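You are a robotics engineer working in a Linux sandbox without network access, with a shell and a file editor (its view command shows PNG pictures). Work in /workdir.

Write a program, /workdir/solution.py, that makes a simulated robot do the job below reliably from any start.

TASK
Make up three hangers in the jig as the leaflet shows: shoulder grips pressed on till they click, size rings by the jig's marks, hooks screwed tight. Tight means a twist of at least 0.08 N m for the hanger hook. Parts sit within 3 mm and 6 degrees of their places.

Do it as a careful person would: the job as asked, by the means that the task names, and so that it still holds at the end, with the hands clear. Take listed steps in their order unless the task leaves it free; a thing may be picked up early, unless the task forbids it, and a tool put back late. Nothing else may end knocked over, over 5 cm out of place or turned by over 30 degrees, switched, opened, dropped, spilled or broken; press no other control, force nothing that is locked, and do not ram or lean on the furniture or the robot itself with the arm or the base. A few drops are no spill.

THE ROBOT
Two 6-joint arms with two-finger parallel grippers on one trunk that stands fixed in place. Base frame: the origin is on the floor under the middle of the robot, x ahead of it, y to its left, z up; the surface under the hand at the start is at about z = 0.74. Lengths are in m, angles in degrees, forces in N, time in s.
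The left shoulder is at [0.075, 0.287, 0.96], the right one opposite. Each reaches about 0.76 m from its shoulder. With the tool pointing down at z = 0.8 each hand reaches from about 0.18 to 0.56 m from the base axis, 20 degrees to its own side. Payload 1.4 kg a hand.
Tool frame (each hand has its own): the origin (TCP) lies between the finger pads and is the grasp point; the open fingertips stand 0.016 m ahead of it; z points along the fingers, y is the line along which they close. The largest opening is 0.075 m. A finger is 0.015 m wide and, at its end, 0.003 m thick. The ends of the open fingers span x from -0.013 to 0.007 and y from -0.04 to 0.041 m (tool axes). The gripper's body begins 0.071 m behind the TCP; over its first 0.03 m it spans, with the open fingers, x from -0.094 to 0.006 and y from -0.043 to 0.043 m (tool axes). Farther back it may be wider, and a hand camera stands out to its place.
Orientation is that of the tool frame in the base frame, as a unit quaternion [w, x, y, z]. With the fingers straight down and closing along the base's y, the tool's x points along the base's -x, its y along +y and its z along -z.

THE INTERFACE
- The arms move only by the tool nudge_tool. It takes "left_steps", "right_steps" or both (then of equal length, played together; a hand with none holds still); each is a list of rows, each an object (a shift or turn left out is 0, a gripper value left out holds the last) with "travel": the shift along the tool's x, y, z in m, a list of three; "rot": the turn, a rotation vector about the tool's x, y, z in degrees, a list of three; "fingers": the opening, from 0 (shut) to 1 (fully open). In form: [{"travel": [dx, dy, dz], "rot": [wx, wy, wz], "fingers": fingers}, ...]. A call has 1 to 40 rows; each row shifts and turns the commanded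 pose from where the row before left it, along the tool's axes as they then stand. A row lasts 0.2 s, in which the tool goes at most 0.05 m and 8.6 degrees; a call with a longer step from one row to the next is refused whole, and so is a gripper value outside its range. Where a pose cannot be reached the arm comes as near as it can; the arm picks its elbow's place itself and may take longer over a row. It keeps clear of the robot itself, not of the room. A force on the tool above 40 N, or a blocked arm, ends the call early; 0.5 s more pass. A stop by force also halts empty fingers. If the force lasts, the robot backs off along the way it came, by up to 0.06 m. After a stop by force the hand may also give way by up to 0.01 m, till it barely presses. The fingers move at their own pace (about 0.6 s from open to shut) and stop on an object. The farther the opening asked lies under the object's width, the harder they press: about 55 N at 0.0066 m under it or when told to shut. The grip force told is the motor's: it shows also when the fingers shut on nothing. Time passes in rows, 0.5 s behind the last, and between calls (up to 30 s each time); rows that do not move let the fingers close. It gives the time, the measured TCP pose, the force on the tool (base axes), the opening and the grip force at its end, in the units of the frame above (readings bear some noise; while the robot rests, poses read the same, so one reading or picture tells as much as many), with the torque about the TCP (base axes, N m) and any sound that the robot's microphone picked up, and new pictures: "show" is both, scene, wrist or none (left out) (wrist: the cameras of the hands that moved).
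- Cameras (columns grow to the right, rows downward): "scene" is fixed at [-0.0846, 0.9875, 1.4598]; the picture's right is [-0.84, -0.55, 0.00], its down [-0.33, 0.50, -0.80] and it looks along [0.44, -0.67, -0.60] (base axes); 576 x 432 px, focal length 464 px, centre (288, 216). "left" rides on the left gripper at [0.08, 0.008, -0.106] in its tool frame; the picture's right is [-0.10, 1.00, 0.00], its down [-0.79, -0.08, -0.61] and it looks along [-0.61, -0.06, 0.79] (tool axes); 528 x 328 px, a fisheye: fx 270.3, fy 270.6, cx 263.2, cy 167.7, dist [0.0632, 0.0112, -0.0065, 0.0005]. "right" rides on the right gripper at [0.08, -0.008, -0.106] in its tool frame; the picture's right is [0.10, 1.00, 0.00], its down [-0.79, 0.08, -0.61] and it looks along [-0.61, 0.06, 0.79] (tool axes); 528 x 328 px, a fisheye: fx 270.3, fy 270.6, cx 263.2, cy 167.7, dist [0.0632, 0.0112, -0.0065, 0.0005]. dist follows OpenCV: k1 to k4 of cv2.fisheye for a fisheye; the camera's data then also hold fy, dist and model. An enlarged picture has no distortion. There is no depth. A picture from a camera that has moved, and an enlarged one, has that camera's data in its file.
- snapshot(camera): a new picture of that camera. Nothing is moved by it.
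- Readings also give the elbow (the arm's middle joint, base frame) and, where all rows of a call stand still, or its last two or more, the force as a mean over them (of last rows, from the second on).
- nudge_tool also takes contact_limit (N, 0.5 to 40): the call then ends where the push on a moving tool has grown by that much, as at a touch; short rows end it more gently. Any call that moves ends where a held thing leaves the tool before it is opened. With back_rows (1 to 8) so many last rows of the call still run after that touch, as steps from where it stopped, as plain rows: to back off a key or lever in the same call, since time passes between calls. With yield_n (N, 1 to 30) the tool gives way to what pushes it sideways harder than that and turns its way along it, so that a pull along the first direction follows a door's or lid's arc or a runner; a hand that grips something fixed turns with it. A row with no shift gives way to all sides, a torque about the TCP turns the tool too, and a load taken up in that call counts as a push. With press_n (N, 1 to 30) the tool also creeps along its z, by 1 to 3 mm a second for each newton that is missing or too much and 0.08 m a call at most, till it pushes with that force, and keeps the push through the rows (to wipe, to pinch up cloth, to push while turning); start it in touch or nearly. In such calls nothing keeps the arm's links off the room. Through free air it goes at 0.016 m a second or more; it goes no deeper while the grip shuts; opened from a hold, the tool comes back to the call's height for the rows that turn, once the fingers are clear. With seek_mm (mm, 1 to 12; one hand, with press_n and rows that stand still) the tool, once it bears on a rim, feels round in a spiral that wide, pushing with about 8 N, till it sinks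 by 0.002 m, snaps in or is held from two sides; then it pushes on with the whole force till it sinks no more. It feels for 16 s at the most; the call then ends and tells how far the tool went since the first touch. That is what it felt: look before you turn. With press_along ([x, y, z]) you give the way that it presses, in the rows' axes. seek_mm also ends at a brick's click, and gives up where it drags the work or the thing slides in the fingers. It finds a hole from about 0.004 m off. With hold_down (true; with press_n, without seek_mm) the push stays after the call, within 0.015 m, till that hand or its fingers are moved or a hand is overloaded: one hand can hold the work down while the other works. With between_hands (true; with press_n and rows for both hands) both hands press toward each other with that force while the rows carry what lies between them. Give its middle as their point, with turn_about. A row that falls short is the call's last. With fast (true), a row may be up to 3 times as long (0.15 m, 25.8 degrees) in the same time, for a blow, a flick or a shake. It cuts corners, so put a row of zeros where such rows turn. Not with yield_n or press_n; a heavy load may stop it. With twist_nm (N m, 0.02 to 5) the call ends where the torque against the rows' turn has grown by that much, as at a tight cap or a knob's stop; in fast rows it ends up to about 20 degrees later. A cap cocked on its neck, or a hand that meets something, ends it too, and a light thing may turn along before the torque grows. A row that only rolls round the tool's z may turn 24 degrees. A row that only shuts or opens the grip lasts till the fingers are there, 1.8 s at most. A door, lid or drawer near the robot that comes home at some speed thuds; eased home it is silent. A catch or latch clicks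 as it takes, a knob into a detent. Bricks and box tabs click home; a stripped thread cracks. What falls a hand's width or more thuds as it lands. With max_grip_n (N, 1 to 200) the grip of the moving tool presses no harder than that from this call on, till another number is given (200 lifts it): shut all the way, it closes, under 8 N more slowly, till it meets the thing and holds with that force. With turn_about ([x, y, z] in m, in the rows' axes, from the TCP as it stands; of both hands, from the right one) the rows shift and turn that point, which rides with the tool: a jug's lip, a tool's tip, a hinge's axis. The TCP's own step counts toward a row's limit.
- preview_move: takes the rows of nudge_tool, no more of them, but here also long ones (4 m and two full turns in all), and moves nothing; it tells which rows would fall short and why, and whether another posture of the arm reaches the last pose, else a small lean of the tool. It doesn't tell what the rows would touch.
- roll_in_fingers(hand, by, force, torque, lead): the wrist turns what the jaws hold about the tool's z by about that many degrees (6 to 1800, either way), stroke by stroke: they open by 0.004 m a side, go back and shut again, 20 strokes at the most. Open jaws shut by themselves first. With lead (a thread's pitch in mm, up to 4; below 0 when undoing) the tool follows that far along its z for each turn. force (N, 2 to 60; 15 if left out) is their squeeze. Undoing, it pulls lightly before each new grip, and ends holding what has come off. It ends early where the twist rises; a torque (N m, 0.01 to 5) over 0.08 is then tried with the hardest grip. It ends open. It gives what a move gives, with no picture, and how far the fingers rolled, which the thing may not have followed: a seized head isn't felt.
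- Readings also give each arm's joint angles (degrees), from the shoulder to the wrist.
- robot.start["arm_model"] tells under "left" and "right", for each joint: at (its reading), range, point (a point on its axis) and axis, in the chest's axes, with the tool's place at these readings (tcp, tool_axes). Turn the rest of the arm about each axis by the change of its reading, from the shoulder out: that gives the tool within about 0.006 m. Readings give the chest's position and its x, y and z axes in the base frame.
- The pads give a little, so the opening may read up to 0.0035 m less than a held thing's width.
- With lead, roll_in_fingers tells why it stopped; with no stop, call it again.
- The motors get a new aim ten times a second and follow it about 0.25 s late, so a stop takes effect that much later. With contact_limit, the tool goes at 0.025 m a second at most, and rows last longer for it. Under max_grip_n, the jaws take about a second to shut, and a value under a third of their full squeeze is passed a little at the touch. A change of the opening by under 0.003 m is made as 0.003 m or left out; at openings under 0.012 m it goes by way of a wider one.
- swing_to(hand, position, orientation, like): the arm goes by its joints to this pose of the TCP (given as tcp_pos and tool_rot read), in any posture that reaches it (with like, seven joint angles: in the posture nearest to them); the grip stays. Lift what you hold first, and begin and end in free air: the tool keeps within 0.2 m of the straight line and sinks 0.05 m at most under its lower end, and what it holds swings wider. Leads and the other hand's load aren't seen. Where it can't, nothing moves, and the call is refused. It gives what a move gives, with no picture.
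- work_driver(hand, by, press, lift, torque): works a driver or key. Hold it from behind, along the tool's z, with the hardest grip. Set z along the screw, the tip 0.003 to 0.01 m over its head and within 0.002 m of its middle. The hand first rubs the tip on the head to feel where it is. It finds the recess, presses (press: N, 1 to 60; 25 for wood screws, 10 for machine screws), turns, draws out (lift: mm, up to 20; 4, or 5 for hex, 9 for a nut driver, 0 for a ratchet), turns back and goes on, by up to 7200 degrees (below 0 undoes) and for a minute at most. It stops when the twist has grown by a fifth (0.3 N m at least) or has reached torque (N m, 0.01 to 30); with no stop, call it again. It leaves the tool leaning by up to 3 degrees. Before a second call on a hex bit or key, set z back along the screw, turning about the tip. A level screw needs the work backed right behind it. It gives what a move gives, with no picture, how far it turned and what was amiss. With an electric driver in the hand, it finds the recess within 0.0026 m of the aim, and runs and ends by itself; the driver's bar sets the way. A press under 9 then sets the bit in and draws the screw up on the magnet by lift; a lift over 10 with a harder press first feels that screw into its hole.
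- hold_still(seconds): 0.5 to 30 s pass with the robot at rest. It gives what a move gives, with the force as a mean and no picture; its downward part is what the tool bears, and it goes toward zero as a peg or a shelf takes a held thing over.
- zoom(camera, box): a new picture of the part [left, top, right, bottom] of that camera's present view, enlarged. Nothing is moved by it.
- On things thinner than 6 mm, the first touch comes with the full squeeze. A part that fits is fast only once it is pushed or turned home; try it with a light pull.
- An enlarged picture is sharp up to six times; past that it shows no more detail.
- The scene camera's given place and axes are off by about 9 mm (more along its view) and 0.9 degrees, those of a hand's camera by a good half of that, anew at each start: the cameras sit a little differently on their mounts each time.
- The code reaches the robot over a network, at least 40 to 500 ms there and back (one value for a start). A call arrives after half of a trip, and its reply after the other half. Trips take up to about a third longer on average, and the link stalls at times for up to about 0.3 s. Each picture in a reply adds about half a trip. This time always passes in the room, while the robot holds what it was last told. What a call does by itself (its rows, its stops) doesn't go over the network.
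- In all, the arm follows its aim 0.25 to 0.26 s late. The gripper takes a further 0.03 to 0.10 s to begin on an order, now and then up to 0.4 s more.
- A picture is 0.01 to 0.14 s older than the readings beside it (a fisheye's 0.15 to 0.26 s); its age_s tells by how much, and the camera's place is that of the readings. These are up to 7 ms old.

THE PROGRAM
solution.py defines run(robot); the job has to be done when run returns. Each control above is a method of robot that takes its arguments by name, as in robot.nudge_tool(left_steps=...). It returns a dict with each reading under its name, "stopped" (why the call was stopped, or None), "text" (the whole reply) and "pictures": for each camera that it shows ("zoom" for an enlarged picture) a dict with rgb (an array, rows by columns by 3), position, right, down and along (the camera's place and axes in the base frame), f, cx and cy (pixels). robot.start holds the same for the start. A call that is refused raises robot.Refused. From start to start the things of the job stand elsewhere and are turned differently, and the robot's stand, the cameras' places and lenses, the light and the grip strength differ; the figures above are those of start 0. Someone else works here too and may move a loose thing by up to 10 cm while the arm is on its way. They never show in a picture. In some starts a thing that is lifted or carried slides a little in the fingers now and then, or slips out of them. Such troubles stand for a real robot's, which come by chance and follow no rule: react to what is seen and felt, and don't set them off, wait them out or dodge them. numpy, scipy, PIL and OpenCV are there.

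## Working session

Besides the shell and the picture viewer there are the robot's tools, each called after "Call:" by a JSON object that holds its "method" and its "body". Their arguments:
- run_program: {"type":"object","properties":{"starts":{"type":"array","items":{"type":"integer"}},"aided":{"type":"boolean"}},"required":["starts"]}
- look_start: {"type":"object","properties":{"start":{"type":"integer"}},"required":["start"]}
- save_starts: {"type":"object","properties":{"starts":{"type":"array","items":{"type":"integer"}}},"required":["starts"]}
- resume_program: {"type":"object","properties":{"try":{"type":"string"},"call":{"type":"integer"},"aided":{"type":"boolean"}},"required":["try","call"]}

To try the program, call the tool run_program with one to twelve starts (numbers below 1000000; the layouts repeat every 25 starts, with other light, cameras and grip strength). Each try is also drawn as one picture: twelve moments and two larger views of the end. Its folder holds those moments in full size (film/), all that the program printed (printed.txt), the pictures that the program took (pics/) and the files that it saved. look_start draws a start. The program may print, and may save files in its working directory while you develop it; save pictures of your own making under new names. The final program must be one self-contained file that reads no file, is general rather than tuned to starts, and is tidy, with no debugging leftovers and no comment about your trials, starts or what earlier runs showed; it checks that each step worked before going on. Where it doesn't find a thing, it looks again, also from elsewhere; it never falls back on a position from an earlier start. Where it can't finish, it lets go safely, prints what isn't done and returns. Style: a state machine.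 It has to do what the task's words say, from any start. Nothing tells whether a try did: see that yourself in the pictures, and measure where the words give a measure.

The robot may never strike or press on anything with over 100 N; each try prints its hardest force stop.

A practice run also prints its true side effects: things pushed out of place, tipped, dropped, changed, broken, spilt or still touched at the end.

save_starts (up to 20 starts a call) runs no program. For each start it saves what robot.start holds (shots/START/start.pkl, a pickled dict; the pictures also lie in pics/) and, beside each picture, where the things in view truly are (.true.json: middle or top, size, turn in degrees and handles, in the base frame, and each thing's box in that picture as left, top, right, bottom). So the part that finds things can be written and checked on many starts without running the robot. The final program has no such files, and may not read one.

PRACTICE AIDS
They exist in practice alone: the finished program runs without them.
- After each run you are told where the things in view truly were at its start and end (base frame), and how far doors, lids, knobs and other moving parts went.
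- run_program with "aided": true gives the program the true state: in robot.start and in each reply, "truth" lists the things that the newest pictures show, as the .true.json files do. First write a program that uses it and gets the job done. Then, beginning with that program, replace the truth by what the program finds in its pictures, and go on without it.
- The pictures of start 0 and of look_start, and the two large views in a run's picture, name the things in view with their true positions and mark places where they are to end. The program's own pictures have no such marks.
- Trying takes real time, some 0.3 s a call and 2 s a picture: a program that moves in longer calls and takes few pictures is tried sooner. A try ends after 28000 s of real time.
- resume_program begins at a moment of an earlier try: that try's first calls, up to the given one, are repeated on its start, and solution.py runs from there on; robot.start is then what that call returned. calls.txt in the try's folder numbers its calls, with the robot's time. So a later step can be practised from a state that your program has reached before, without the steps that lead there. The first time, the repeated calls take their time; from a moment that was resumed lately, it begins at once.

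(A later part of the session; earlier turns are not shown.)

```bash
cd /workdir && cat src/c_parts.py src/d_calibration.py src/f_finding.py
```

```text
# ---------------------------------------------------------------- the things of the job (outlines in mm)

TABLE = 0.74
SLOTS = (-70 * MM, 0.0, 70 * MM)
PLATE_HEIGHT, REST_HEIGHT = 12.1 * MM, 30.1 * MM
BAR_HEIGHT, STUD_HEIGHT, NOTCH_MIDDLE = 74 * MM, 99 * MM, 155.5 * MM
GRIP_HEIGHT, GRIP_SEAT = 15.7 * MM, 11 * MM
LOOP_RADIUS, LOOP_HEIGHT, THREAD_DEPTH = 22 * MM, 59.8 * MM, 11 * MM
HOLDER_HEIGHT, PEG_HEIGHT = 12.2 * MM, 22 * MM
PEGS = (-70 * MM, 0.0, 70 * MM)


def make_jig():
    """Origin: middle of the plate's underside; x runs across the slots, y along them."""
    prisms = []
    for s in (-1, 1):
        prisms.append(block(-95, 95, s * 142.2, s * 194.7, 12.1, 29.8))
        stop = [(180.7, 29.8), (195, 29.8), (195, 39.05), (185, 39.05), (180.7, 34)]
        prisms.append(extrude([(s * y, z) for y, z in stop], 0, -95, 95))
        for a, b in ((-99.85, -76.55), (-63.45, -6.55), (6.55, 63.45), (76.55, 99.85)):
            post = [(a, 12.1), (b, 12.1), (b, 68), (b - 3.8, 76), (a + 3.8, 76), (a, 68)]
            prisms.append(extrude(post, 1, s * 75 - 6.95, s * 75 + 6.95))
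    plate = block(-104, 104, -198.2, 198.2, 0.2, 12.1)
    edges = [edge for corners in prisms for edge in prism_edges(corners)] + prism_edges(plate)[4:8]
    return Shape(prisms + [plate], edges)


def make_bar():
    """Origin: on the stud's axis, level with the feet; y runs along the bar, z along the stud."""
    half = [(0, 45.4), (22.45, 45.4), (132.6, 1.3), (178.5, 1.3), (178.5, 22.2), (174.8, 22.2), (173.5, 18.2),
            (138.8, 18.2), (136.8, 22.6), (132.2, 22.9), (21.9, 72.3), (0, 72.3)]
    wood = [block(-4.55, 4.55, -21.9, 21.9, 45.4, 72.3)]
    edges = path_edges(np.linspace((0, 0, 74.5), (0, 0, 97), 40), 2.4)
    for s in (-1, 1):
        for corners in ((1, 2, 9, 10), (2, 7, 8, 9), (2, 3, 6, 7), (3, 4, 5, 6)):
            wood.append(extrude([(s * half[k][0], half[k][1]) for k in corners], 0, -4.55, 4.55))
        for x in (-4.55, 4.55):
            edges += path_edges([(x, s * y, z) for y, z in half], 1.3)
        edges += path_edges([(-4.55, s * 178.5, 22.2), (4.55, s * 178.5, 22.2)], 1.3)
    return Shape([rounded(corners, 1.3) for corners in wood] + [extrude(disc(2.1, 8), 2, 73, 99)], edges)


def make_grip():
    """Origin: between the feet; y runs along the channel."""
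    legs = [extrude([(s * 10.25, 0), (s * 10.25, 9.5), (s * 6.3, 9.5), (s * 6.3, 2), (s * 8, 0)], 1, -16, 16)
            for s in (-1, 1)]
    back = block(-9.35, 9.35, -15.1, 15.1, 10.3, 14.9)
    return Shape(legs + [rounded(back, 0.8)],
                 prism_edges(legs[0]) + prism_edges(legs[1]) + prism_edges(back, 0.8)[4:], MM)


def make_ring():
    edges = rim(10.03, 0.7) + rim(10.03, 13.15) + rim(9.3, 14) + rim(2.9, 13.9)
    return Shape([np.vstack([extrude(disc(10.03), 2, 0.7, 13.15), extrude(disc(9.3), 2, 0, 13.9)])],
                 edges + path_edges(np.linspace((0, 0, 0.7), (0, 0, 13.15), 20), 10.03), MM)


def make_hook():
    """Origin: middle of the ferrule's mouth; the loop lies in the x-z plane and is open toward +x."""
    turns = np.linspace(236, -15, 15) * DEG
    wire = np.vstack([[(0, 0, 18.5), (0, 0, 32)], np.c_[22 * np.cos(turns), 0 * turns, 59.8 + 22 * np.sin(turns)]])
    edges = rim(6.42, 0) + rim(6.42, 14) + path_edges(np.linspace((0, 0, 0), (0, 0, 14), 25), 6.42)
    rods = [rounded(np.array([a, b]) * MM, 1.2) for a, b in zip(wire[:-2:2], wire[2::2])]
    return Shape([np.vstack([extrude(disc(6.42), 2, 0, 14), extrude(disc(2.2), 2, 14, 18.5)])] + rods,
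                 edges + path_edges(wire, 1.7), 1.5 * MM)


def make_holder():
    """Origin: middle of the underside; the pegs stand along x."""
    plate = block(-94.7, 94.7, -21.75, 21.75, 0, 11.6)
    return Shape([plate], prism_edges(plate))


JIG, BAR, GRIP, RING, HOOK, HOLDER = make_jig(), make_bar(), make_grip(), make_ring(), make_hook(), make_holder()


# ---------------------------------------------------------------- the robot (link and tool frames)

def box_shape(*sizes):
    corners = block(*sizes)
    return Shape([corners], prism_edges(corners), 10 * MM)


LIMBS = {1: box_shape(-38, 38, -45, 45, 40, 290), 2: box_shape(-92, 25, -42, 42, -20, 250),
         3: box_shape(-40, 40, -42, 42, -20, 105)}


def camera_mount(hand):
    s = SIDE[hand]
    along = unit([-0.609, -0.0597 * s, 0.791])
    down = unit(np.cross(along, [-0.0975 * s, 0.9952, 0]))
    pose = shift(0.08, 0.008 * s, -0.106)
    pose[:3, :3] = np.c_[np.cross(down, along), down, along]
    return pose


def finger_points(points, side, gap):
    return (np.array(points, float) + [0, gap / MM / 2, 0]) * [1, side, 1]


def finger_outline(gap):
    """The edges of both fingers that their own camera sees against the room."""
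    inner = [(6.7, 0, 15.4), (-2.4, 0, 15.2), (-11.8, -0.1, 7.5), (-19.1, -0.1, -2.2), (-39.3, 0.5, -30.6)]
    outer = [(6.7, 2.6, 15.4), (7.3, 7.05, -12.1), (7.6, 13.4, -28.2), (8.1, 22.9, -52.6)]
    core = [(6.5, 0.2, 15), (-2.2, 0.2, 15), (-17.5, 0.2, -2), (6.7, 0.2, -2), (6.5, 2.3, 15), (7, 6.7, -12)]
    edges = [edge for side in (-1, 1) for path in (inner, outer, [(6.7, 0.7, 16.1), (6.7, 2, 16.1)])
             for edge in path_edges(finger_points(path, side, gap))]
    return Shape([finger_points(core, side, gap) * MM for side in (-1, 1)], edges, MM)


@functools.lru_cache(maxsize=None)
def hand_shape(gap_mm, with_camera=True):
    """Fingers, body and camera, for what they hide and what they may hit."""
    tip = [(6.7, 0, 16), (-2.4, 0, 16), (6.7, 2.6, 16), (-2.4, 2.6, 16), (-11.8, 0, 7.5), (-11.8, 3.5, 7.5),
           (7.3, 0, -12), (7.3, 7, -12), (-26.5, 0, -12), (-26.5, 5, -12)]
    root = tip[6:] + [(8.3, 2, -71), (8.1, 24, -52), (8.3, 27, -71), (-39.3, 0.5, -30.6), (-88, 2, -53),
                      (-88, 2, -71), (-88, 24, -71), (-88, 20, -53)]
    solids = [finger_points(points, side, gap_mm * MM) * MM for side in (-1, 1) for points in (tip, root)]
    rail = max(46, gap_mm / 2 + 25)
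    solids += [block(-94, 9, -rail, rail, -96, -64), extrude(disc(33, 8) - [44, 0], 2, -200, -96)]
    solids += [block(0, 102, -24, 24, -134, -90)] * with_camera
    return Shape(solids, [(corners[a], corners[b], 0.0) for corners in solids
                          for a, b in {tuple(sorted(pair)) for face in ConvexHull(corners).simplices
                                       for pair in itertools.combinations(face, 2)}], 6 * MM)


# ---------------------------------------------------------------- where an arm truly is

class Calibration:
    """A Kalman filter for the gap between an arm's joint readings and its true pose.

    The rows of the state are, per joint: offset, backlash, sag per N m, play under gravity;
    then as steps in mm and degrees: the base's error, the tool's error, and a local error
    that fades as the arm moves on.
    """
    MEAN = np.array([[0, 0, 0, 2.5, 0, 0], [-0.1, -0.07, 0, 0, -0.07, -0.07], [0, 0, 0, 0.6, 0, 0],
                     [0, 0, 0, 0.35, 0, 0], [0] * 6, [0] * 6, [0] * 6], float)
    DOUBT = np.array([[1.5, 1.5, 1.5, 2, 3, 3], [0.05] * 6, [0, 0.08, 0.08, 0.4, 0.3, 0], [0, 0, 0, 0.25, 0.08, 0],
                      [25, 25, 8, 0.8, 0.8, 2], [1, 1, 1, 0.4, 0.4, 0.4], [0.7, 0.7, 0.7, 0.1, 0.1, 0.1]])
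    PICTURE_NOISE = np.array([0.15, 0.15, 0.15, 0.03, 0.03, 0.03]) * MM_DEG
    FADE = 40.0

    def __init__(self, hand):
        self.hand, self.state = hand, self.MEAN.copy()
        self.covariance = np.diag(self.DOUBT.ravel() ** 2)

    def _terms(self, q, trend):
        torques = gravity_torques(q, self.hand)
        return np.array([np.ones(6), trend, torques, np.tanh(torques / 0.05)])

    def base_error(self):
        base = shift(*arm_base(self.hand))
        return base @ from_step(self.state[4] * MM_DEG) @ inverse(base)

    def _tool_error(self):
        return from_step((self.state[5] + self.state[6]) * MM_DEG)

    def _joint_error(self, q, trend):
        return (self.state[:4] * self._terms(q, trend)).sum(0)

    def links(self, q, trend=np.zeros(6)):
        base = self.base_error()
        links = [base @ link for link in link_poses(q + self._joint_error(q, trend), self.hand)]
        return links[:-1] + [links[-1] @ self._tool_error()]

    def tool(self, q, trend=np.zeros(6)):
        return self.links(q, trend)[-1]

    def rough_joints(self, poses):
        """Readings for an array of tool poses, to within a degree."""
        return joints_for(inverse(self.base_error()) @ poses @ inverse(self._tool_error()), self.hand) - self.state[0]

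    def joints(self, pose, trend=np.zeros(6)):
        """The readings at which the tool has this pose; NaN where it is out of reach."""
        q = self.rough_joints(pose)
        return q + self.state[0] - self._joint_error(q, trend)

    def sensitivity(self, q, trend):
        """The tool's step per unit of each entry of the state."""
        true = q + self._joint_error(q, trend)
        tool = forward(true, self.hand)
        per_joint = np.kron(np.eye(2), tool[:3, :3].T) @ jacobian(true, self.hand)
        per_base = step_map(inverse(tool) @ shift(*arm_base(self.hand))) * MM_DEG
        return np.hstack([per_joint * term for term in self._terms(q, trend)] + [per_base] + [np.diag(MM_DEG)] * 2)

    def fade(self, travel):
        keep = np.r_[np.ones(36), np.full(6, np.exp(-travel / self.FADE))]
        self.state = self.state * keep.reshape(7, 6)
        self.covariance = self.covariance * np.outer(keep, keep) + np.diag((1 - keep ** 2) * self.DOUBT.ravel() ** 2)

    def _seen_from(self, q, trend, pose):
        to_thing = step_map(inverse(pose) @ self.tool(q, trend))
        slope = -to_thing @ self.sensitivity(q, trend)
        return slope, slope @ self.covariance @ slope.T + to_thing @ np.diag(self.PICTURE_NOISE ** 2) @ to_thing.T

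    def doubt(self, q, trend, pose):
        """Covariance of where a thing at this pose will seem to be, in the thing's axes."""
        return self._seen_from(q, trend, pose)[1]

    def learn(self, q, trend, pose, fit, own_doubt):
        """Takes in a fit of a thing that has this pose to within a doubt of its own."""
        slope, doubt = self._seen_from(q, trend, pose)
        doubt = doubt + own_doubt
        gain = self.covariance @ slope.T @ np.linalg.inv(doubt)
        self.state = self.state + (gain @ step_between(pose, fit.pose)).reshape(7, 6)
        self.covariance = self.covariance - gain @ (doubt - fit.covariance) @ gain.T


# ---------------------------------------------------------------- finding things on the table

# A kind's shape and colours, the radius of a close look at it, and, seen from above as it rests on
# the table: its pose, the height of its top and the turns that differ.
Kind = collections.namedtuple('Kind', 'shape colours radius resting top turns')
BAR_LYING = shift(0.0495, 0, 0.006) @ ry(-90)
KINDS = {'jig': Kind(JIG, ['pale'], 0.2, np.eye(4), 0.02, range(-12, 13, 4)),
         'holder': Kind(HOLDER, ['pale'], 0.12, np.eye(4), 0.011, range(0, 180, 5)),
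         'bar': Kind(BAR, ['brown'], 0.1, BAR_LYING, 0.009, range(0, 360, 4)),
         'ring': Kind(RING, ['yellow', 'green', 'red'], 0.045, np.eye(4), 0.009, [0]),
         'grip': Kind(GRIP, ['pale'], 0.045, np.eye(4), 0.012, range(0, 180, 15)),
         'hook': Kind(HOOK, ['brass'], 0.065, np.eye(4), 0.0, [])}
CELL = 3 * MM


class Thing:
    """A thing and where it is taken to be."""

    def __init__(self, kind, pose, colour=None):
        self.kind, self.shape, self.pose = kind, KINDS[kind].shape, pose
        self.colour = colour or KINDS[kind].colours[0]

    @property
    def middle(self):
        return carry(self.pose, self.shape.middle)

    def doubt(self, slide, turn):
        """Covariance, in the thing's axes, of a slide (mm) and a turn (degrees) on what it rests on."""
        lean = 1.5 if self.kind == 'hook' else 0.4
        return spread([slide, slide, 0.4, lean, lean, turn], inverse(self.pose) @ shift(*self.pose[:3, 3]))

    def slide_to(self, pose):
        """Takes on just that part of a new pose that is a slide and a turn on a level."""
        self.pose = rz(heading(pose[:3, :3] @ self.pose[0, :3])) @ self.pose
        self.pose[:2, 3] += (carry(pose, self.shape.middle) - self.middle)[:2]


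def covered(view, screens):
    """The pixels that these placed shapes cover."""
    mask = np.zeros(view.rgb.shape[:2], np.uint8)
    for shape, pose in screens:
        for solid in shape.solids:
            corners = carry(inverse(view.pose) @ pose, solid.corners[::len(solid.corners) // 24 + 1])
            points = np.vstack([(corners + corner) / 2 for corner in corners])
            pixels = view.pixels(points[points[:, 2] > 0.01]).clip(-3000, 3000).astype(np.int32)
            if len(pixels):
                cv2.fillConvexPoly(mask, cv2.convexHull(pixels), 1)
    return cv2.dilate(mask, np.ones((5, 5))) > 0


def table_tone(view, screens):
    """The logarithms of the red, green and blue of the bare table in a picture."""
    rows, columns = np.nonzero(~covered(view, screens))
    rows, columns = rows[::7], columns[::7]
    x, y = view.on_level(np.c_[columns, rows], TABLE)[:, :2].T
    pixels = np.log(view.smooth[rows, columns][(x > 0.25) & (x < 0.75) & (abs(y) < 0.8)] + 6)
    pixels = pixels[pixels[:, 1] > np.percentile(pixels[:, 1], 80) - 0.4]
    warmth = pixels[:, 0] - pixels[:, 2]
    return np.median(pixels[abs(warmth - np.percentile(warmth, 75)) < 0.05], axis=0)


@functools.lru_cache(maxsize=None)
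def footprint(kind, turn):
    """A thing seen from above, as a filter that scores 1 for a perfect match."""
    shape, pose = KINDS[kind].shape, rz(turn) @ KINDS[kind].resting
    half = int(shape.radius / CELL) + 8
    inside = np.zeros((2 * half + 1, 2 * half + 1), np.uint8)
    for solid in shape.solids:
        cells = carry(pose, solid.corners)[:, 1::-1] / CELL + half
        cv2.fillConvexPoly(inside, cv2.convexHull((cells * 16).astype(np.int32)), 1, shift=4)
    border = cv2.dilate(inside, np.ones((11, 11))) - cv2.dilate(inside, np.ones((3, 3)))
    return (inside / inside.sum() - border / border.sum()).astype(np.float32)


def level_grid(low, high, z, step=CELL):
    """Points between two corners on a level, as an array of rows and columns."""
    return np.stack(np.meshgrid(*(np.arange(a, b, step) for a, b in zip(low, high)), [z], indexing='ij'), -1)[:, :, 0]


def resting_guesses(view, screens, kind, low, high, most):
    """What looks like this kind of thing on the table between two corners, the likeliest first."""
    shape, colours, _, resting, top, turns = KINDS[kind]
    grid = level_grid(low - shape.radius - 0.02, high + shape.radius + 0.02, TABLE + top)
    pixels, guesses = view.project(grid), []
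    seen = view.inside(pixels) & (view.sample(pixels, covered(view, screens).astype(np.float32)) < 0.5)
    allowed = ((grid[..., :2] >= low) & (grid[..., :2] <= high)).all(-1)
    for colour in colours:
        level = np.where(seen, view.shows(colour, pixels) - 0.5, 0).astype(np.float32)
        best, turned = np.zeros(level.shape), np.zeros(level.shape)
        for turn in turns:
            score = cv2.filter2D(level, -1, footprint(kind, turn), borderType=cv2.BORDER_CONSTANT) * allowed
            best, turned = np.maximum(best, score), np.where(score > best, turn, turned)
        for _ in range(most):
            cell = np.unravel_index(best.argmax(), best.shape)
            if best[cell] < 0.4:
                break
            guesses.append((best[cell], Thing(kind, shift(*grid[cell][:2], TABLE) @ rz(turned[cell]) @ resting, colour)))
            best[np.linalg.norm(grid - grid[cell], axis=2) < min(shape.radius, 0.04) + 0.004] = 0
    return [thing for _, thing in sorted(guesses, key=lambda guess: -guess[0])]


def mark_patches(view, screens, jig):
    """Per ring colour: the places across the jig, on a millimetre grid, at which its plate shows that colour."""
    grid = level_grid((-0.1, -0.065), (0.1, 0.065), PLATE_HEIGHT + 0.3 * MM, MM).reshape(-1, 3)
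    grid = grid[unhidden(view, carry(jig.pose, grid), screens, 0.0)]
    pixels = view.project(carry(jig.pose, grid))[None]
    return {colour: grid[view.shows(colour, pixels)[0], 0] for colour in KINDS['ring'].colours} if len(grid) else {}
```

```bash
cd /workdir && cat src/e_arm.py
```

```text
# ---------------------------------------------------------------- driving an arm

FRICTION, LOAD_FRICTION = np.array([0.22, 0.38, 0.75, 0.55, 0.63, 0.6]), np.array([0, 0.085, 0, 0.2, 0, 0])
NUDGE_SCATTER = np.array([0.06, 0.08, 0.1, 0.06, 0.05, 0.05])
STIFFNESS = np.array([80, 80, 80, 10, 10, 10]) * DEG
FULL_GAP = 0.075
SHOULDER = np.eye(6)[1]
PARKED = np.array([-35, -25, 95, 60, 90, 0.0])


class Trouble(Exception):
    """A step did not go as planned; `lost` is a thing whose place is no longer known."""

    def __init__(self, text, lost=None):
        super().__init__(text)
        self.lost = lost


def best_nudge(slope, miss):
    """The joint changes that best undo a miss, given that each joint that moves lands a little off."""
    choices = []
    for used in itertools.product((0.0, 1.0), repeat=6):
        part = slope * used
        change = np.linalg.solve(part.T @ part + 0.05 * np.eye(6), part.T @ miss)
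        choices.append((((miss - part @ change) ** 2).sum() + ((part * NUDGE_SCATTER) ** 2).sum(), change))
    return min(choices[1:], key=lambda choice: choice[0])[1]


class Arm:
    """One arm: its readings, its calibration, and moves planned in joint space."""

    def __init__(self, robot, hand):
        self.robot, self.hand = robot, hand
        self.model, self.camera = Calibration(hand), camera_mount(hand)
        self.q, self.trend = np.delete(robot.start[hand + '_joint angles'], 2), np.zeros(6)
        self.aim, self.synced, self.stickiness = self.q, False, np.zeros((2, 6))
        self.lens, self.tone = View(robot.start['pictures'][hand]), np.zeros(3)
        self.load, self.hold, self.held_gap, self.heard = None, None, 0.0, ''
        self.read(robot.start)

    def read(self, reply):
        """Takes in a reply; the joint and pose readings together are finer than either."""
        q = np.delete(reply[self.hand + '_joint angles'], 2)
        miss = reply[self.hand + '_tcp_pos'] - forward(q, self.hand)[:3, 3]
        slope = jacobian(q, self.hand)[:3]
        q = q + slope.T @ np.linalg.solve(slope @ slope.T + np.eye(3) * (2.5 * MM) ** 2, miss)
        change = q - self.q
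        self.trend = np.clip(self.trend + change / 0.15, -1, 1)
        self.model.fade(abs(change).max())
        self.q, self.gap = q, reply[self.hand + '_finger_gap']
        self.heard += str(reply.get('heard') or '')
        if reply.get('stopped'):
            self.aim, self.synced = self.q, False
        if self.load is not None:
            self.load.pose = self.tool @ self.hold
            if self.gap < self.held_gap / 2:
                lost, self.load = self.load, None
                raise Trouble(f'the {lost.kind} slipped out of the fingers', lost)

    @property
    def tool(self):
        return self.model.tool(self.q, self.trend)

    @property
    def parked(self):
        return abs(self.q - PARKED).max() < 5

    def joints(self, pose):
        return self.model.joints(pose, self.trend)

    def friction(self, q):
        """How far each joint trails its command in this posture."""
        return FRICTION + LOAD_FRICTION * abs(gravity_torques(q, self.hand))

    def rest(self):
        self.read(self.robot.hold_still(seconds=0.5))

    def sync(self, lift=0.0):
        """Makes the commanded pose known again by naming it outright, with the shoulder lifted by some degrees."""
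        pose = forward(self.q - SHOULDER * lift, self.hand)
        x, y, z, w = Rotation.from_matrix(pose[:3, :3]).as_quat()
        self.read(self.robot.swing_to(hand=self.hand, position=pose[:3, 3].tolist(), orientation=[w, x, y, z],
                                      like=np.insert(self.q, 2, 0).tolist()))
        self.aim, self.synced = joints_for(pose, self.hand), True

    def _call(self, rows, **options):
        reply = self.robot.nudge_tool(**{self.hand + '_steps': rows}, **options)
        NOTE('call', self, reply)
        self.read(reply)
        if reply['stopped']:
            raise Trouble(f'the {self.hand} arm was stopped: {reply["stopped"]}')

    def drive(self, aims, pace=1.0, dwell=0):
        """Commands these joint angles in turn. Pace 1 is full speed; `dwell` adds rows at rest."""
        if not np.isfinite(aims).all():
            raise Trouble(f'the {self.hand} arm cannot reach that far')
        rows, pose = [], forward(self.aim, self.hand)
        for aim in aims:
            speeds = np.array([jacobian(q, self.hand) @ (aim - self.aim) for q in np.linspace(self.aim, aim, 7)])
            size = max((np.linalg.norm(speeds.reshape(-1, 2, 3), axis=2) / [0.04, 7 * DEG]).max(),
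                       abs(aim - self.aim).max() / 6)
            for q in np.linspace(self.aim, aim, int(size / pace) + 2)[1:]:
                last, pose = pose, forward(q, self.hand)
                step = step_between(last, pose)
                rows.append({'travel': step[:3].tolist(), 'rot': (step[3:] / DEG).tolist()})
            self.aim = np.array(aim, float)
        rows += [{}] * dwell
        for first in range(0, len(rows), 40):
            self._call(rows[first:first + 40])

    def move(self, path, pace=1.0, slack=5.0):
        """Takes the joints along a path, each aimed ahead by what friction will hold it back."""
        aims = [q + self.friction(q) * np.clip((q - last) / 0.15, -1, 1) for last, q in zip([self.q, *path], path)]
        self.drive(aims, pace)
        if abs(self.q - path[-1]).max() > slack:
            self.aim, self.synced = self.q, False
            raise Trouble(f'the {self.hand} arm did not arrive')

    def glide(self, goal, pace=0.4):
        """Takes the tool to a pose in a straight line."""
        start = self.tool
        step = step_between(start, goal)
        count = int(max(np.linalg.norm(step[:3]) / (8 * MM), np.linalg.norm(step[3:]) / (4 * DEG))) + 1
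        self.move([self.joints(start @ from_step(step * (k + 1) / count)) for k in range(count)], pace)

    def relax(self):
        """Commands the present posture, so that no joint creeps on."""
        self.drive([self.q])

    def nudge(self, change):
        """Pushes joints just past their friction and lets go again; learns how hard to push."""
        start, way, joints = self.q, np.sign(change), np.arange(6)
        side, friction = (way > 0).astype(int), self.friction(start)
        self.drive([start + change + way * (friction + self.stickiness[side, joints])] * 3 + [start + change])
        short = np.clip(way * (start + change - self.q), -0.4, 0.4)
        stuck = abs(self.q - start) < 0.4 * abs(change)
        self.stickiness[side, joints] += 0.3 * short + 0.06 * stuck
        self.stickiness = np.clip(self.stickiness, -friction, 1.0)

    def _miss(self, q, goal, point):
        """The shift of a point that rides with the tool, and the turn, from a posture to a goal; in the room's axes."""
        tool = self.model.tool(q, self.trend)
        return np.r_[carry(goal, point) - carry(tool, point), tool[:3, :3] @ step_between(tool, goal)[3:]]

    def _slope(self, q, point):
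        return jacobian(q, self.hand, carry(forward(q, self.hand), point))

    def settle(self, goal, tolerance, point=np.zeros(3), tries=8):
        """Nudges single joints till the tool has the goal pose, within a tolerance (mm, degrees) at the point."""
        scale = MM_DEG * tolerance
        for _ in range(tries):
            miss = self._miss(self.q, goal, point) / scale
            if abs(miss).max() <= 1:
                break
            self.nudge(best_nudge(self._slope(self.q, point) / scale[:, None], miss))

    def landing(self, point, height):
        """The readings at which the shoulder alone brings a point that rides with the tool to this height."""
        q = self.q
        for _ in range(3):
            q = q + SHOULDER * (height - carry(self.model.tool(q, self.trend), point)[2]) / self._slope(q, point)[2, 1]
        return q

    def landing_miss(self, goal, point):
        return self._miss(self.landing(point, carry(goal, point)[2]), goal, point) / MM_DEG

    def line_up(self, goal, tolerance, point, tries=14):
        """Hovers a centimetre over the goal pose, so that the shoulder alone would lower the tool onto it."""
        floor = carry(goal, point)[2]
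        for attempt in range(tries):
            miss, q = self.landing_miss(goal, point) / tolerance, self.landing(point, floor)
            slope, change = self._slope(q, point), np.zeros(6)
            if abs(miss).max() > 1:
                level = slope - np.outer(slope[:, 1], slope[2] / slope[2, 1])
                change = best_nudge(level / (MM_DEG * tolerance)[:, None], miss) * (1 - SHOULDER)
            height = carry(self.tool, point)[2] + slope[2] @ change - floor
            if not 5 * MM < height < 16 * MM:
                change = change + SHOULDER * (10.5 * MM - height) / slope[2, 1]
            if not change.any():
                break
            self.nudge(change)
        NOTE('lined', attempt, self.landing_miss(goal, point))

    def lower(self, point, height):
        """Brings a point that rides with the tool to this height by the shoulder alone."""
        q = self.landing(point, height)
        self.drive([q + SHOULDER * self.friction(q) * np.sign(q - self.q)], 0.06, dwell=2)
        self.relax()

    def deflection(self, q, force, point):
        """How far beyond a posture the command must lie for a blocked point of the tool to push with a force."""
        spring = self._slope(q, point)[:3].T @ force / DEG / STIFFNESS
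        return spring + np.clip(spring, -self.friction(q), self.friction(q))

    def lean_on(self, force, seconds):
        """Has the robot itself press with a force."""
        self._call([{}] * round(seconds / 0.2), press_n=float(np.linalg.norm(force)), hold_down=True,
                   press_along=(unit(force) @ self.tool[:3, :3]).tolist())
        self.aim, self.synced = self.q, False

    def fingers(self, gap, force=200):
        self._call([{'fingers': float(np.clip(gap / FULL_GAP, 0, 1))}], max_grip_n=force)

    def _picture(self, point, radius):
        if point is None:
            return self.robot.snapshot(camera=self.hand)['pictures'][self.hand]
        local = carry(inverse(self.tool @ self.camera), point)
        half = np.clip(self.lens.focal[0] * np.arctan2(radius, np.linalg.norm(local)), 40, 163)
        middle = np.clip(self.lens.pixels(local), half, np.array(self.lens.rgb.shape[1::-1]) - half)
        box = np.r_[middle - half, middle + half].round().astype(int).tolist()
        return self.robot.zoom(camera=self.hand, box=box)['pictures']['zoom']

    def look(self, point=None, radius=0.0):
        """A picture from the hand's camera at rest: whole, or enlarged about a ball in the room."""
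        for _ in range(3):
            view = View(self._picture(point, radius), self.tone)
            crept = step_between(view.pose, forward(self.q, self.hand) @ camera_mount(self.hand))[3:]
            if np.linalg.norm(crept) < 0.22 * DEG:
                break
            NOTE('crept', np.linalg.norm(crept) / DEG)
            self.rest()
        view.pose = self.tool @ self.camera
        return view

    def find_camera(self, view):
        """Finds the camera's true place on the hand from where it sees the fingers."""
        view.pose, outline = camera_mount(self.hand), finger_outline(self.gap)
        fits = []
        for depth in (-10 * MM, 0, 10 * MM):
            guess = shift(*view.pose[:3, 2] * depth)
            for middle, offset in best_shifts(view, outline, guess, (), 45, 2):
                start = shift(*(view.rays(middle + offset) - view.rays(middle)) * (0.13 + depth)) @ guess
                fits.append(Fit(outline, [view], np.eye(4), [8 * MM] * 3 + [0.5 * DEG] * 3, (), (6, 4, 2), start))
        best = max(fits, key=lambda fit: fit.support)
        if best.support > 0.7:
            self.camera = inverse(best.pose) @ view.pose
        return best.support > 0.7

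    def screen(self):
        """The hand as something that hides part of its own picture."""
        return hand_shape(round(self.gap / MM), False), self.tool

    def body(self):
        """The arm and its hand as placed shapes; none while it is parked out of the way."""
        if self.parked:
            return []
        links = self.model.links(self.q)
        return [(hand_shape(round(self.gap / MM)), links[-1])] + [(shape, links[k]) for k, shape in LIMBS.items()]
```

```bash
cd /workdir && cat src/g_cell.py
```

```text
# ---------------------------------------------------------------- the work place, and ways through it

LEAFLET = box_shape(205, 380, -250, 250, 0, 275)
TRUNK = Shape([block(-200, 150, -480, 480, 780, 915), block(-20, 130, -380, 380, 915, 1010)])
WAY_MARGIN = 22 * MM


def lifted(arm, q, height):
    """A posture above this one, drawn in toward the shoulder if the arm is too short for it."""
    tool = arm.model.tool(q)
    inward = unit(np.r_[(arm_base(arm.hand) - tool[:3, 3])[:2], 0])
    for back in (0, 0.03, 0.06):
        above = arm.model.rough_joints(shift(*inward * back) @ raised(tool, height))
        if np.isfinite(strain(above)):
            return above
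    return q - SHOULDER * height / 0.009


class Cell:
    """Both arms, all that is known of the things around them, and free ways among these."""

    def __init__(self, robot):
        self.robot, self.arms = robot, [Arm(robot, hand) for hand in SIDE]
        self.jig, self.things, self.random = None, [], np.random.default_rng(0)

    def of_kind(self, kind):
        return [thing for thing in self.things if thing.kind == kind]

    def other(self, arm):
        return self.arms[self.arms[0] is arm]

    def by_nearness(self, point):
        return sorted(self.arms, key=lambda arm: np.linalg.norm(point - arm_base(arm.hand)))

    def placed(self, ignore=()):
        return [(thing.shape, thing.pose) for thing in [self.jig, *self.things] if thing and thing not in ignore]

    def obstacles(self, ignore=()):
        return self.placed(ignore) + ([(LEAFLET, self.jig.pose)] if self.jig else [])

    def screens(self, ignore=()):
        """What may hide a thing from a camera."""
        return [arm.screen() for arm in self.arms] + self.placed(ignore)

    def clearance(self, arm, q, gap, ignore=(), alone=False, most=0.03):
        """How far the arm stays from everything in a posture; `alone` leaves out load, table and other arm."""
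        links = arm.model.links(q)
        moving = [(hand_shape(round(gap / MM)), links[-1])]
        obstacles = self.obstacles((*ignore, arm.load)) + [(TRUNK, arm.model.base_error())]
        least = most
        if not alone:
            moving += [(arm.load.shape, links[-1] @ arm.hold)] if arm.load else []
            obstacles += self.other(arm).body()
            least = min(carry(pose, shape.points)[:, 2].min() - TABLE for shape, pose in moving)
        least = min([least] + [separation(*part, *obstacle, most) for part in moving for obstacle in obstacles])
        joints = [link[:3, 3] for link in links[2:5]]
        forearm = np.vstack([np.linspace(a, b, 6) for a, b in zip(joints, joints[1:])])
        for shape, pose in obstacles + moving[1:]:
            least = min(least, shape.distance(carry(inverse(pose), forearm), most + 0.04) - 0.04)
        upper_arm = np.linspace(links[1][:3, 3], links[2][:3, 3], 8)
        for shape, pose in moving:
            least = min(least, shape.distance(carry(inverse(pose), upper_arm), most + 0.035) - 0.035)
        return least

    def _leg_is_free(self, arm, a, b, room_a, room_b):
        """Whether the straight way between two postures keeps its distance, or gains it from a tight end."""
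        count = int(abs(b - a).max() / 2.5) + 2
        for k in sorted(range(1, count), key=lambda k: -(k & -k)):
            need = min(WAY_MARGIN, room_a + (k - 1) * 2 * MM, room_b + (count - k - 1) * 2 * MM) - 1.5 * MM
            if self.clearance(arm, a + (b - a) * k / count, arm.gap) < need:
                return False
        return True

    def _way(self, arm, goal, samples):
        """The shortest free way through postures that lie above and about the straight one, or None."""
        random = self.random
        nodes = [arm.q, goal] + [lifted(arm, q, height) for q in (arm.q, goal) for height in (0.025, 0.05, 0.1, 0.16)]
        for _ in range(samples):
            blend = arm.q + (goal - arm.q) * np.clip(random.uniform(-0.2, 1.2) + random.normal(0, 0.2, 6), 0, 1)
            nodes.append(lifted(arm, blend, random.uniform(0, 0.22)) + random.normal(0, samples / 20, 6))
        nodes = np.clip(nodes, JOINT_LOW + 2, JOINT_HIGH - 2)
        nodes[:2] = arm.q, goal
        rooms = np.array([self.clearance(arm, q, arm.gap) for q in nodes])
        usable = rooms > np.where(np.arange(len(nodes)) < 10, min(rooms[:2]) - MM, WAY_MARGIN)
        lengths = np.linalg.norm((nodes[:, None] - nodes) * [1, 1.5, 1, 0.5, 0.5, 0.4], axis=2) + 3
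        lengths, free = np.where(np.outer(usable, usable), lengths, np.inf), set()
        for _ in range(3 * samples + 30):
            before, route = dijkstra(lengths, indices=1, return_predecessors=True)[1], [0]
            if before[0] < 0:
                break
            while route[-1] != 1:
                route.append(before[route[-1]])
            for leg in zip(route, route[1:]):
                if leg not in free and not self._leg_is_free(arm, *nodes[[*leg]], *rooms[[*leg]]):
                    lengths[leg] = lengths[leg[::-1]] = np.inf
                    break
                free.add(leg)
            else:
                return list(nodes[route[1:]])
        return None

    def travel(self, arm, goal):
        """Takes the arm to these joint readings by a free way."""
        if not np.isfinite(goal).all():
            raise Trouble(f'the {arm.hand} arm cannot reach that far')
        if not arm.synced:
            arm.sync()
        path = self._way(arm, goal, 0) or self._way(arm, goal, 60) or self._way(arm, goal, 250)
        if not path:
            raise Trouble(f'no free way for the {arm.hand} arm')
        arm.move(path, 0.6 if arm.load else 1.0)
        arm.relax()

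    def park(self, arm):
        if not arm.parked:
            self.travel(arm, PARKED)

    def move_to_vantage(self, arm, point, distance, steep=25, turn=0):
        """Takes the camera to where it sees a point about `steep` degrees off the vertical; tells whether it can."""
        self.park(self.other(arm))
        radial, poses, costs = heading(point - arm_base(arm.hand)), [], []
        for azimuth, slant, far in itertools.product(range(-60, 61, 15), range(-10, 71, 10), (0.85, 1, 1.2, 1.5, 2)):
            camera = aimed(radial + azimuth, slant - 23) @ arm.camera
            camera[:3, 3] = point - aimed(radial + azimuth, slant)[:3, 2] * distance * far
            poses.append(camera @ inverse(arm.camera))
            costs.append(((azimuth - turn) / 45) ** 2 + ((slant - steep) / 25) ** 2 + 8 * np.log(far) ** 2)
        joints = arm.model.rough_joints(np.array(poses))
        for k in cheapest(np.array(costs) + strain(joints), 40):
            if self.clearance(arm, joints[k], arm.gap) > 0.025:
                self.travel(arm, joints[k])
                return True
        return False

    def move_to_side_view(self, arm, points, across):
        """Takes the camera to where it sees these points at an angle to a level direction; tells whether it can."""
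        middle, poses, costs = points.mean(0), [], []
        for azimuth, dip, far, aside, under in itertools.product(range(0, 360, 12), (12, 22, 32, 45),
                                                                 (0.2, 0.26, 0.33, 0.42), (-25, 0, 25), (0, 25)):
            camera = aimed(azimuth + aside, 90 - dip - 23 - under) @ arm.camera
            camera[:3, 3] = middle - aimed(azimuth, 90 - dip)[:3, 2] * far
            poses.append(camera @ inverse(arm.camera))
            slant = angle_between(aimed(azimuth, 90 - dip)[:3, 2], across)
            costs.append(far / (np.sin(slant * DEG) ** 2 + 0.01) / 0.1 + dip / 30 + abs(aside) / 80 + under / 80)
        joints, other = arm.model.rough_joints(np.array(poses)), self.other(arm)
        screens = self.placed([other.load]) + other.body()
        for k in cheapest(np.array(costs) + strain(joints), 400):
            eye = (poses[k] @ arm.camera)[:3, 3]
            if (not any(shape.hides(carry(inverse(pose), eye), carry(inverse(pose), points), 0).any()
                        for shape, pose in screens) and self.clearance(arm, joints[k], arm.gap, most=0.06) > 0.05):
                self.travel(arm, joints[k])
                return True
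        return False


# ---------------------------------------------------------------- looking at known things

JIG_CORNERS = np.array([0.3, -0.5]), np.array([0.8, 0.6])
WORK_CORNERS = np.array([-0.27, -0.68]), np.array([0.21, 0.68])
# The play of what a part is set on, and of a part in the fingers (along the tool's axes).
PLAY = {'jig': np.zeros((6, 6)), 'holder': spread([1.5, 1.5, 0.4, 0.3, 0.3, 1]),
        'bar': spread([0.5, 0.7, 0.3, 0.1, 1.2, 0.3], shift(z=30 * MM))}
HOLD_PLAY = {'bar': [1.5, 0.5, 1.5, 1, 3, 1], 'grip': [1.5, 0.5, 1.5, 1, 3, 1],
             'ring': [1.5, 0.5, 1.5, 1, 3, 1], 'hook': [1.5, 0.7, 1.5, 2, 3, 2]}


def find(cell, arm, thing, doubt, point=None, radius=None, view=None, starts=()):
    """Fits a thing, near where it is taken to be, to a close look at it."""
    view = view or arm.look(thing.middle if point is None else point, radius or KINDS[thing.kind].radius)
    doubt = doubt + (0 if thing is arm.load else arm.model.doubt(arm.q, arm.trend, thing.pose))
    fit = search_fit(thing, [view], thing.pose, doubt, cell.screens([thing]), starts)
    NOTE('fit', arm, thing, [view], fit)
    return fit


def register(cell, arm, starts=()):
    """Corrects the arm's calibration by a look at the jig; tells whether the jig was seen."""
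    fit = find(cell, arm, cell.jig, PLAY['jig'], starts=starts)
    if fit.good:
        arm.model.learn(arm.q, arm.trend, cell.jig.pose, fit, PLAY['jig'])
    return fit.good


def sight(cell, arm, thing, slide, turn, point=None):
    """Finds a resting thing anew, and corrects the arm's calibration by it; tells whether it was seen."""
    doubt = thing.doubt(slide, turn)
    fit = find(cell, arm, thing, doubt, point)
    if fit.good:
        seen = inverse(arm.tool) @ fit.pose
        arm.model.learn(arm.q, arm.trend, thing.pose, fit, doubt)
        thing.slide_to(arm.tool @ seen)
    return fit.good


def sight_load(cell, arm):
    """Finds how the load sits in the fingers."""
    thing = arm.load
    view = arm.look(thing.middle if thing.kind == 'hook' else arm.tool[:3, 3], KINDS[thing.kind].radius)
    for looseness in (1, 4):
        thing.pose = arm.tool @ arm.hold
        doubt = spread(np.multiply(HOLD_PLAY[thing.kind], looseness), inverse(arm.hold))
        fit = find(cell, arm, thing, doubt, view=view)
        if fit.good and fit.surprise < 30:
            thing.pose, arm.hold = fit.pose, inverse(arm.tool) @ fit.pose
            return
    raise Trouble(f'the {thing.kind} does not sit well in the fingers')


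def sight_at_spot(cell, eyes, thing, spot, offset=None, doubt=(2, 2, 2, 2, 2, 2)):
    """Finds a thing together with what it goes on, from each of these arms' cameras. Gives the spot's pose as seen.

    The thing is the first arm's load, or else expected at an offset from the spot.
    Each further picture is shifted so that it shows the spot where the first one does.
    """
    anchor, views, seen = spot.anchor, [], None
    height, radius = {'bar': (0.04, 0.2), 'hook': (0.03, 0.07)}.get(thing.kind, (0.012, 0.05))
    point = carry(spot.pose, [0, 0, height])
    thing.pose = thing.pose if offset is None else spot.pose @ offset
    for eye in eyes:
        view = eye.look(point, radius)
        fit = find(cell, eye, anchor, PLAY[anchor.kind], view=view)
        if fit.good:
            moved = fit.pose @ inverse(anchor.pose)
            seen = moved if seen is None else seen
            view.pose = shift(*(carry(seen, spot.pose[:3, 3]) - carry(moved, spot.pose[:3, 3]))) @ view.pose
            views.append(view)
    if not views:
        raise Trouble(f'the {anchor.kind} is not to be seen')
    thing.pose = thing.pose if offset is None else seen @ thing.pose
    screens = cell.screens([thing, anchor]) + [(anchor.shape, seen @ anchor.pose)]
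    fit = search_fit(thing, views, thing.pose, spread(doubt), screens)
    NOTE('fit', eyes[0], thing, views, fit)
    if not fit.good:
        raise Trouble(f'the {thing.kind} is not to be seen at its spot', None if offset is None else thing)
    thing.pose = fit.pose
    if offset is None:
        eyes[0].hold = inverse(eyes[0].tool) @ fit.pose
    return seen @ spot.pose


# ---------------------------------------------------------------- looking for things

def look_for_jig(cell, arm):
    """Looks for the jig in the camera's whole view and ties the arm's calibration to it; tells whether it could."""
    view, screens = arm.look(), cell.screens([cell.jig])
    arm.tone = view.tone = table_tone(view, screens)
    for guess in resting_guesses(view, screens, 'jig', *JIG_CORNERS, 2):
        fit = search_fit(guess, [arm.look(guess.middle, 0.23)], guess.pose, spread([20, 20, 20, 4, 4, 5]), screens)
        if fit.good:
            cell.jig = cell.jig or Thing('jig', shift(*fit.pose[:2, 3], TABLE) @ rz(heading(fit.pose[:3, 0])))
            return register(cell, arm, [fit.pose])
    return False


def stands_alone(cell, thing):
    """Whether no known thing is where this one would be."""
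    return all(shape.distance(carry(inverse(pose), [thing.middle]), 5 * MM) >= 5 * MM for shape, pose in cell.obstacles())


def adopt(cell, arm, guess, turns, slide, turn):
    """Adds a guess to the known things if a close look bears it out, at whichever of these turns fits best."""
    view = arm.look(guess.middle, 1.2 * guess.shape.radius + 0.02)
    guesses = [Thing(guess.kind, guess.pose @ rz(by), guess.colour) for by in turns]
    fits = [find(cell, arm, guess, guess.doubt(slide, turn), view=view) for guess in guesses]
    fit, thing = max(zip(fits, guesses), key=lambda pair: pair[0].score)
    thing.slide_to(fit.pose)
    if fit.good and fit.support > 0.68 and stands_alone(cell, thing):
        cell.things.append(thing)


def lacks(cell, kind, colour=None):
    """Whether fewer such things are known than the job has."""
    known = [thing for thing in cell.of_kind(kind) if colour in (None, thing.colour)]
    return len(known) < (1 if kind == 'ring' and colour else {'holder': 1, 'grip': 6}.get(kind, 3))


def look_for_parts(cell, arm):
    """Adds what the camera's whole view shows of the things that are still missing from the table."""
    view, corners = arm.look(), [corner + cell.jig.pose[:2, 3] for corner in WORK_CORNERS]
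    for kind in ('holder', 'bar', 'ring', 'grip'):
        screens = cell.screens() + [(LEAFLET, cell.jig.pose)]
        for guess in resting_guesses(view, screens, kind, *corners, 8) if lacks(cell, kind) else []:
            if lacks(cell, kind, guess.colour) and stands_alone(cell, guess):
                adopt(cell, arm, guess, range(0, 180, 45) if kind == 'grip' else [0], 5, 15 if kind == 'grip' else 8)


def look_for_hooks(cell, arm, holder):
    """Adds the hooks that the camera shows on the holder's pegs, the nearest first."""
    feet = [holder.pose @ shift(peg, 0, HOLDER_HEIGHT) for peg in PEGS]
    for foot in sorted(feet, key=lambda foot: np.linalg.norm(foot[:3, 3] - arm.tool[:3, 3])):
        if lacks(cell, 'hook') and not hook_at(cell, foot):
            adopt(cell, arm, Thing('hook', foot), range(0, 360, 45), 2, 15)


def hook_at(cell, pose):
    """The hook that stands on the pin at this pose, or None."""
    return next((hook for hook in cell.of_kind('hook') if np.linalg.norm(hook.pose[:3, 3] - pose[:3, 3]) < 0.018), None)
```

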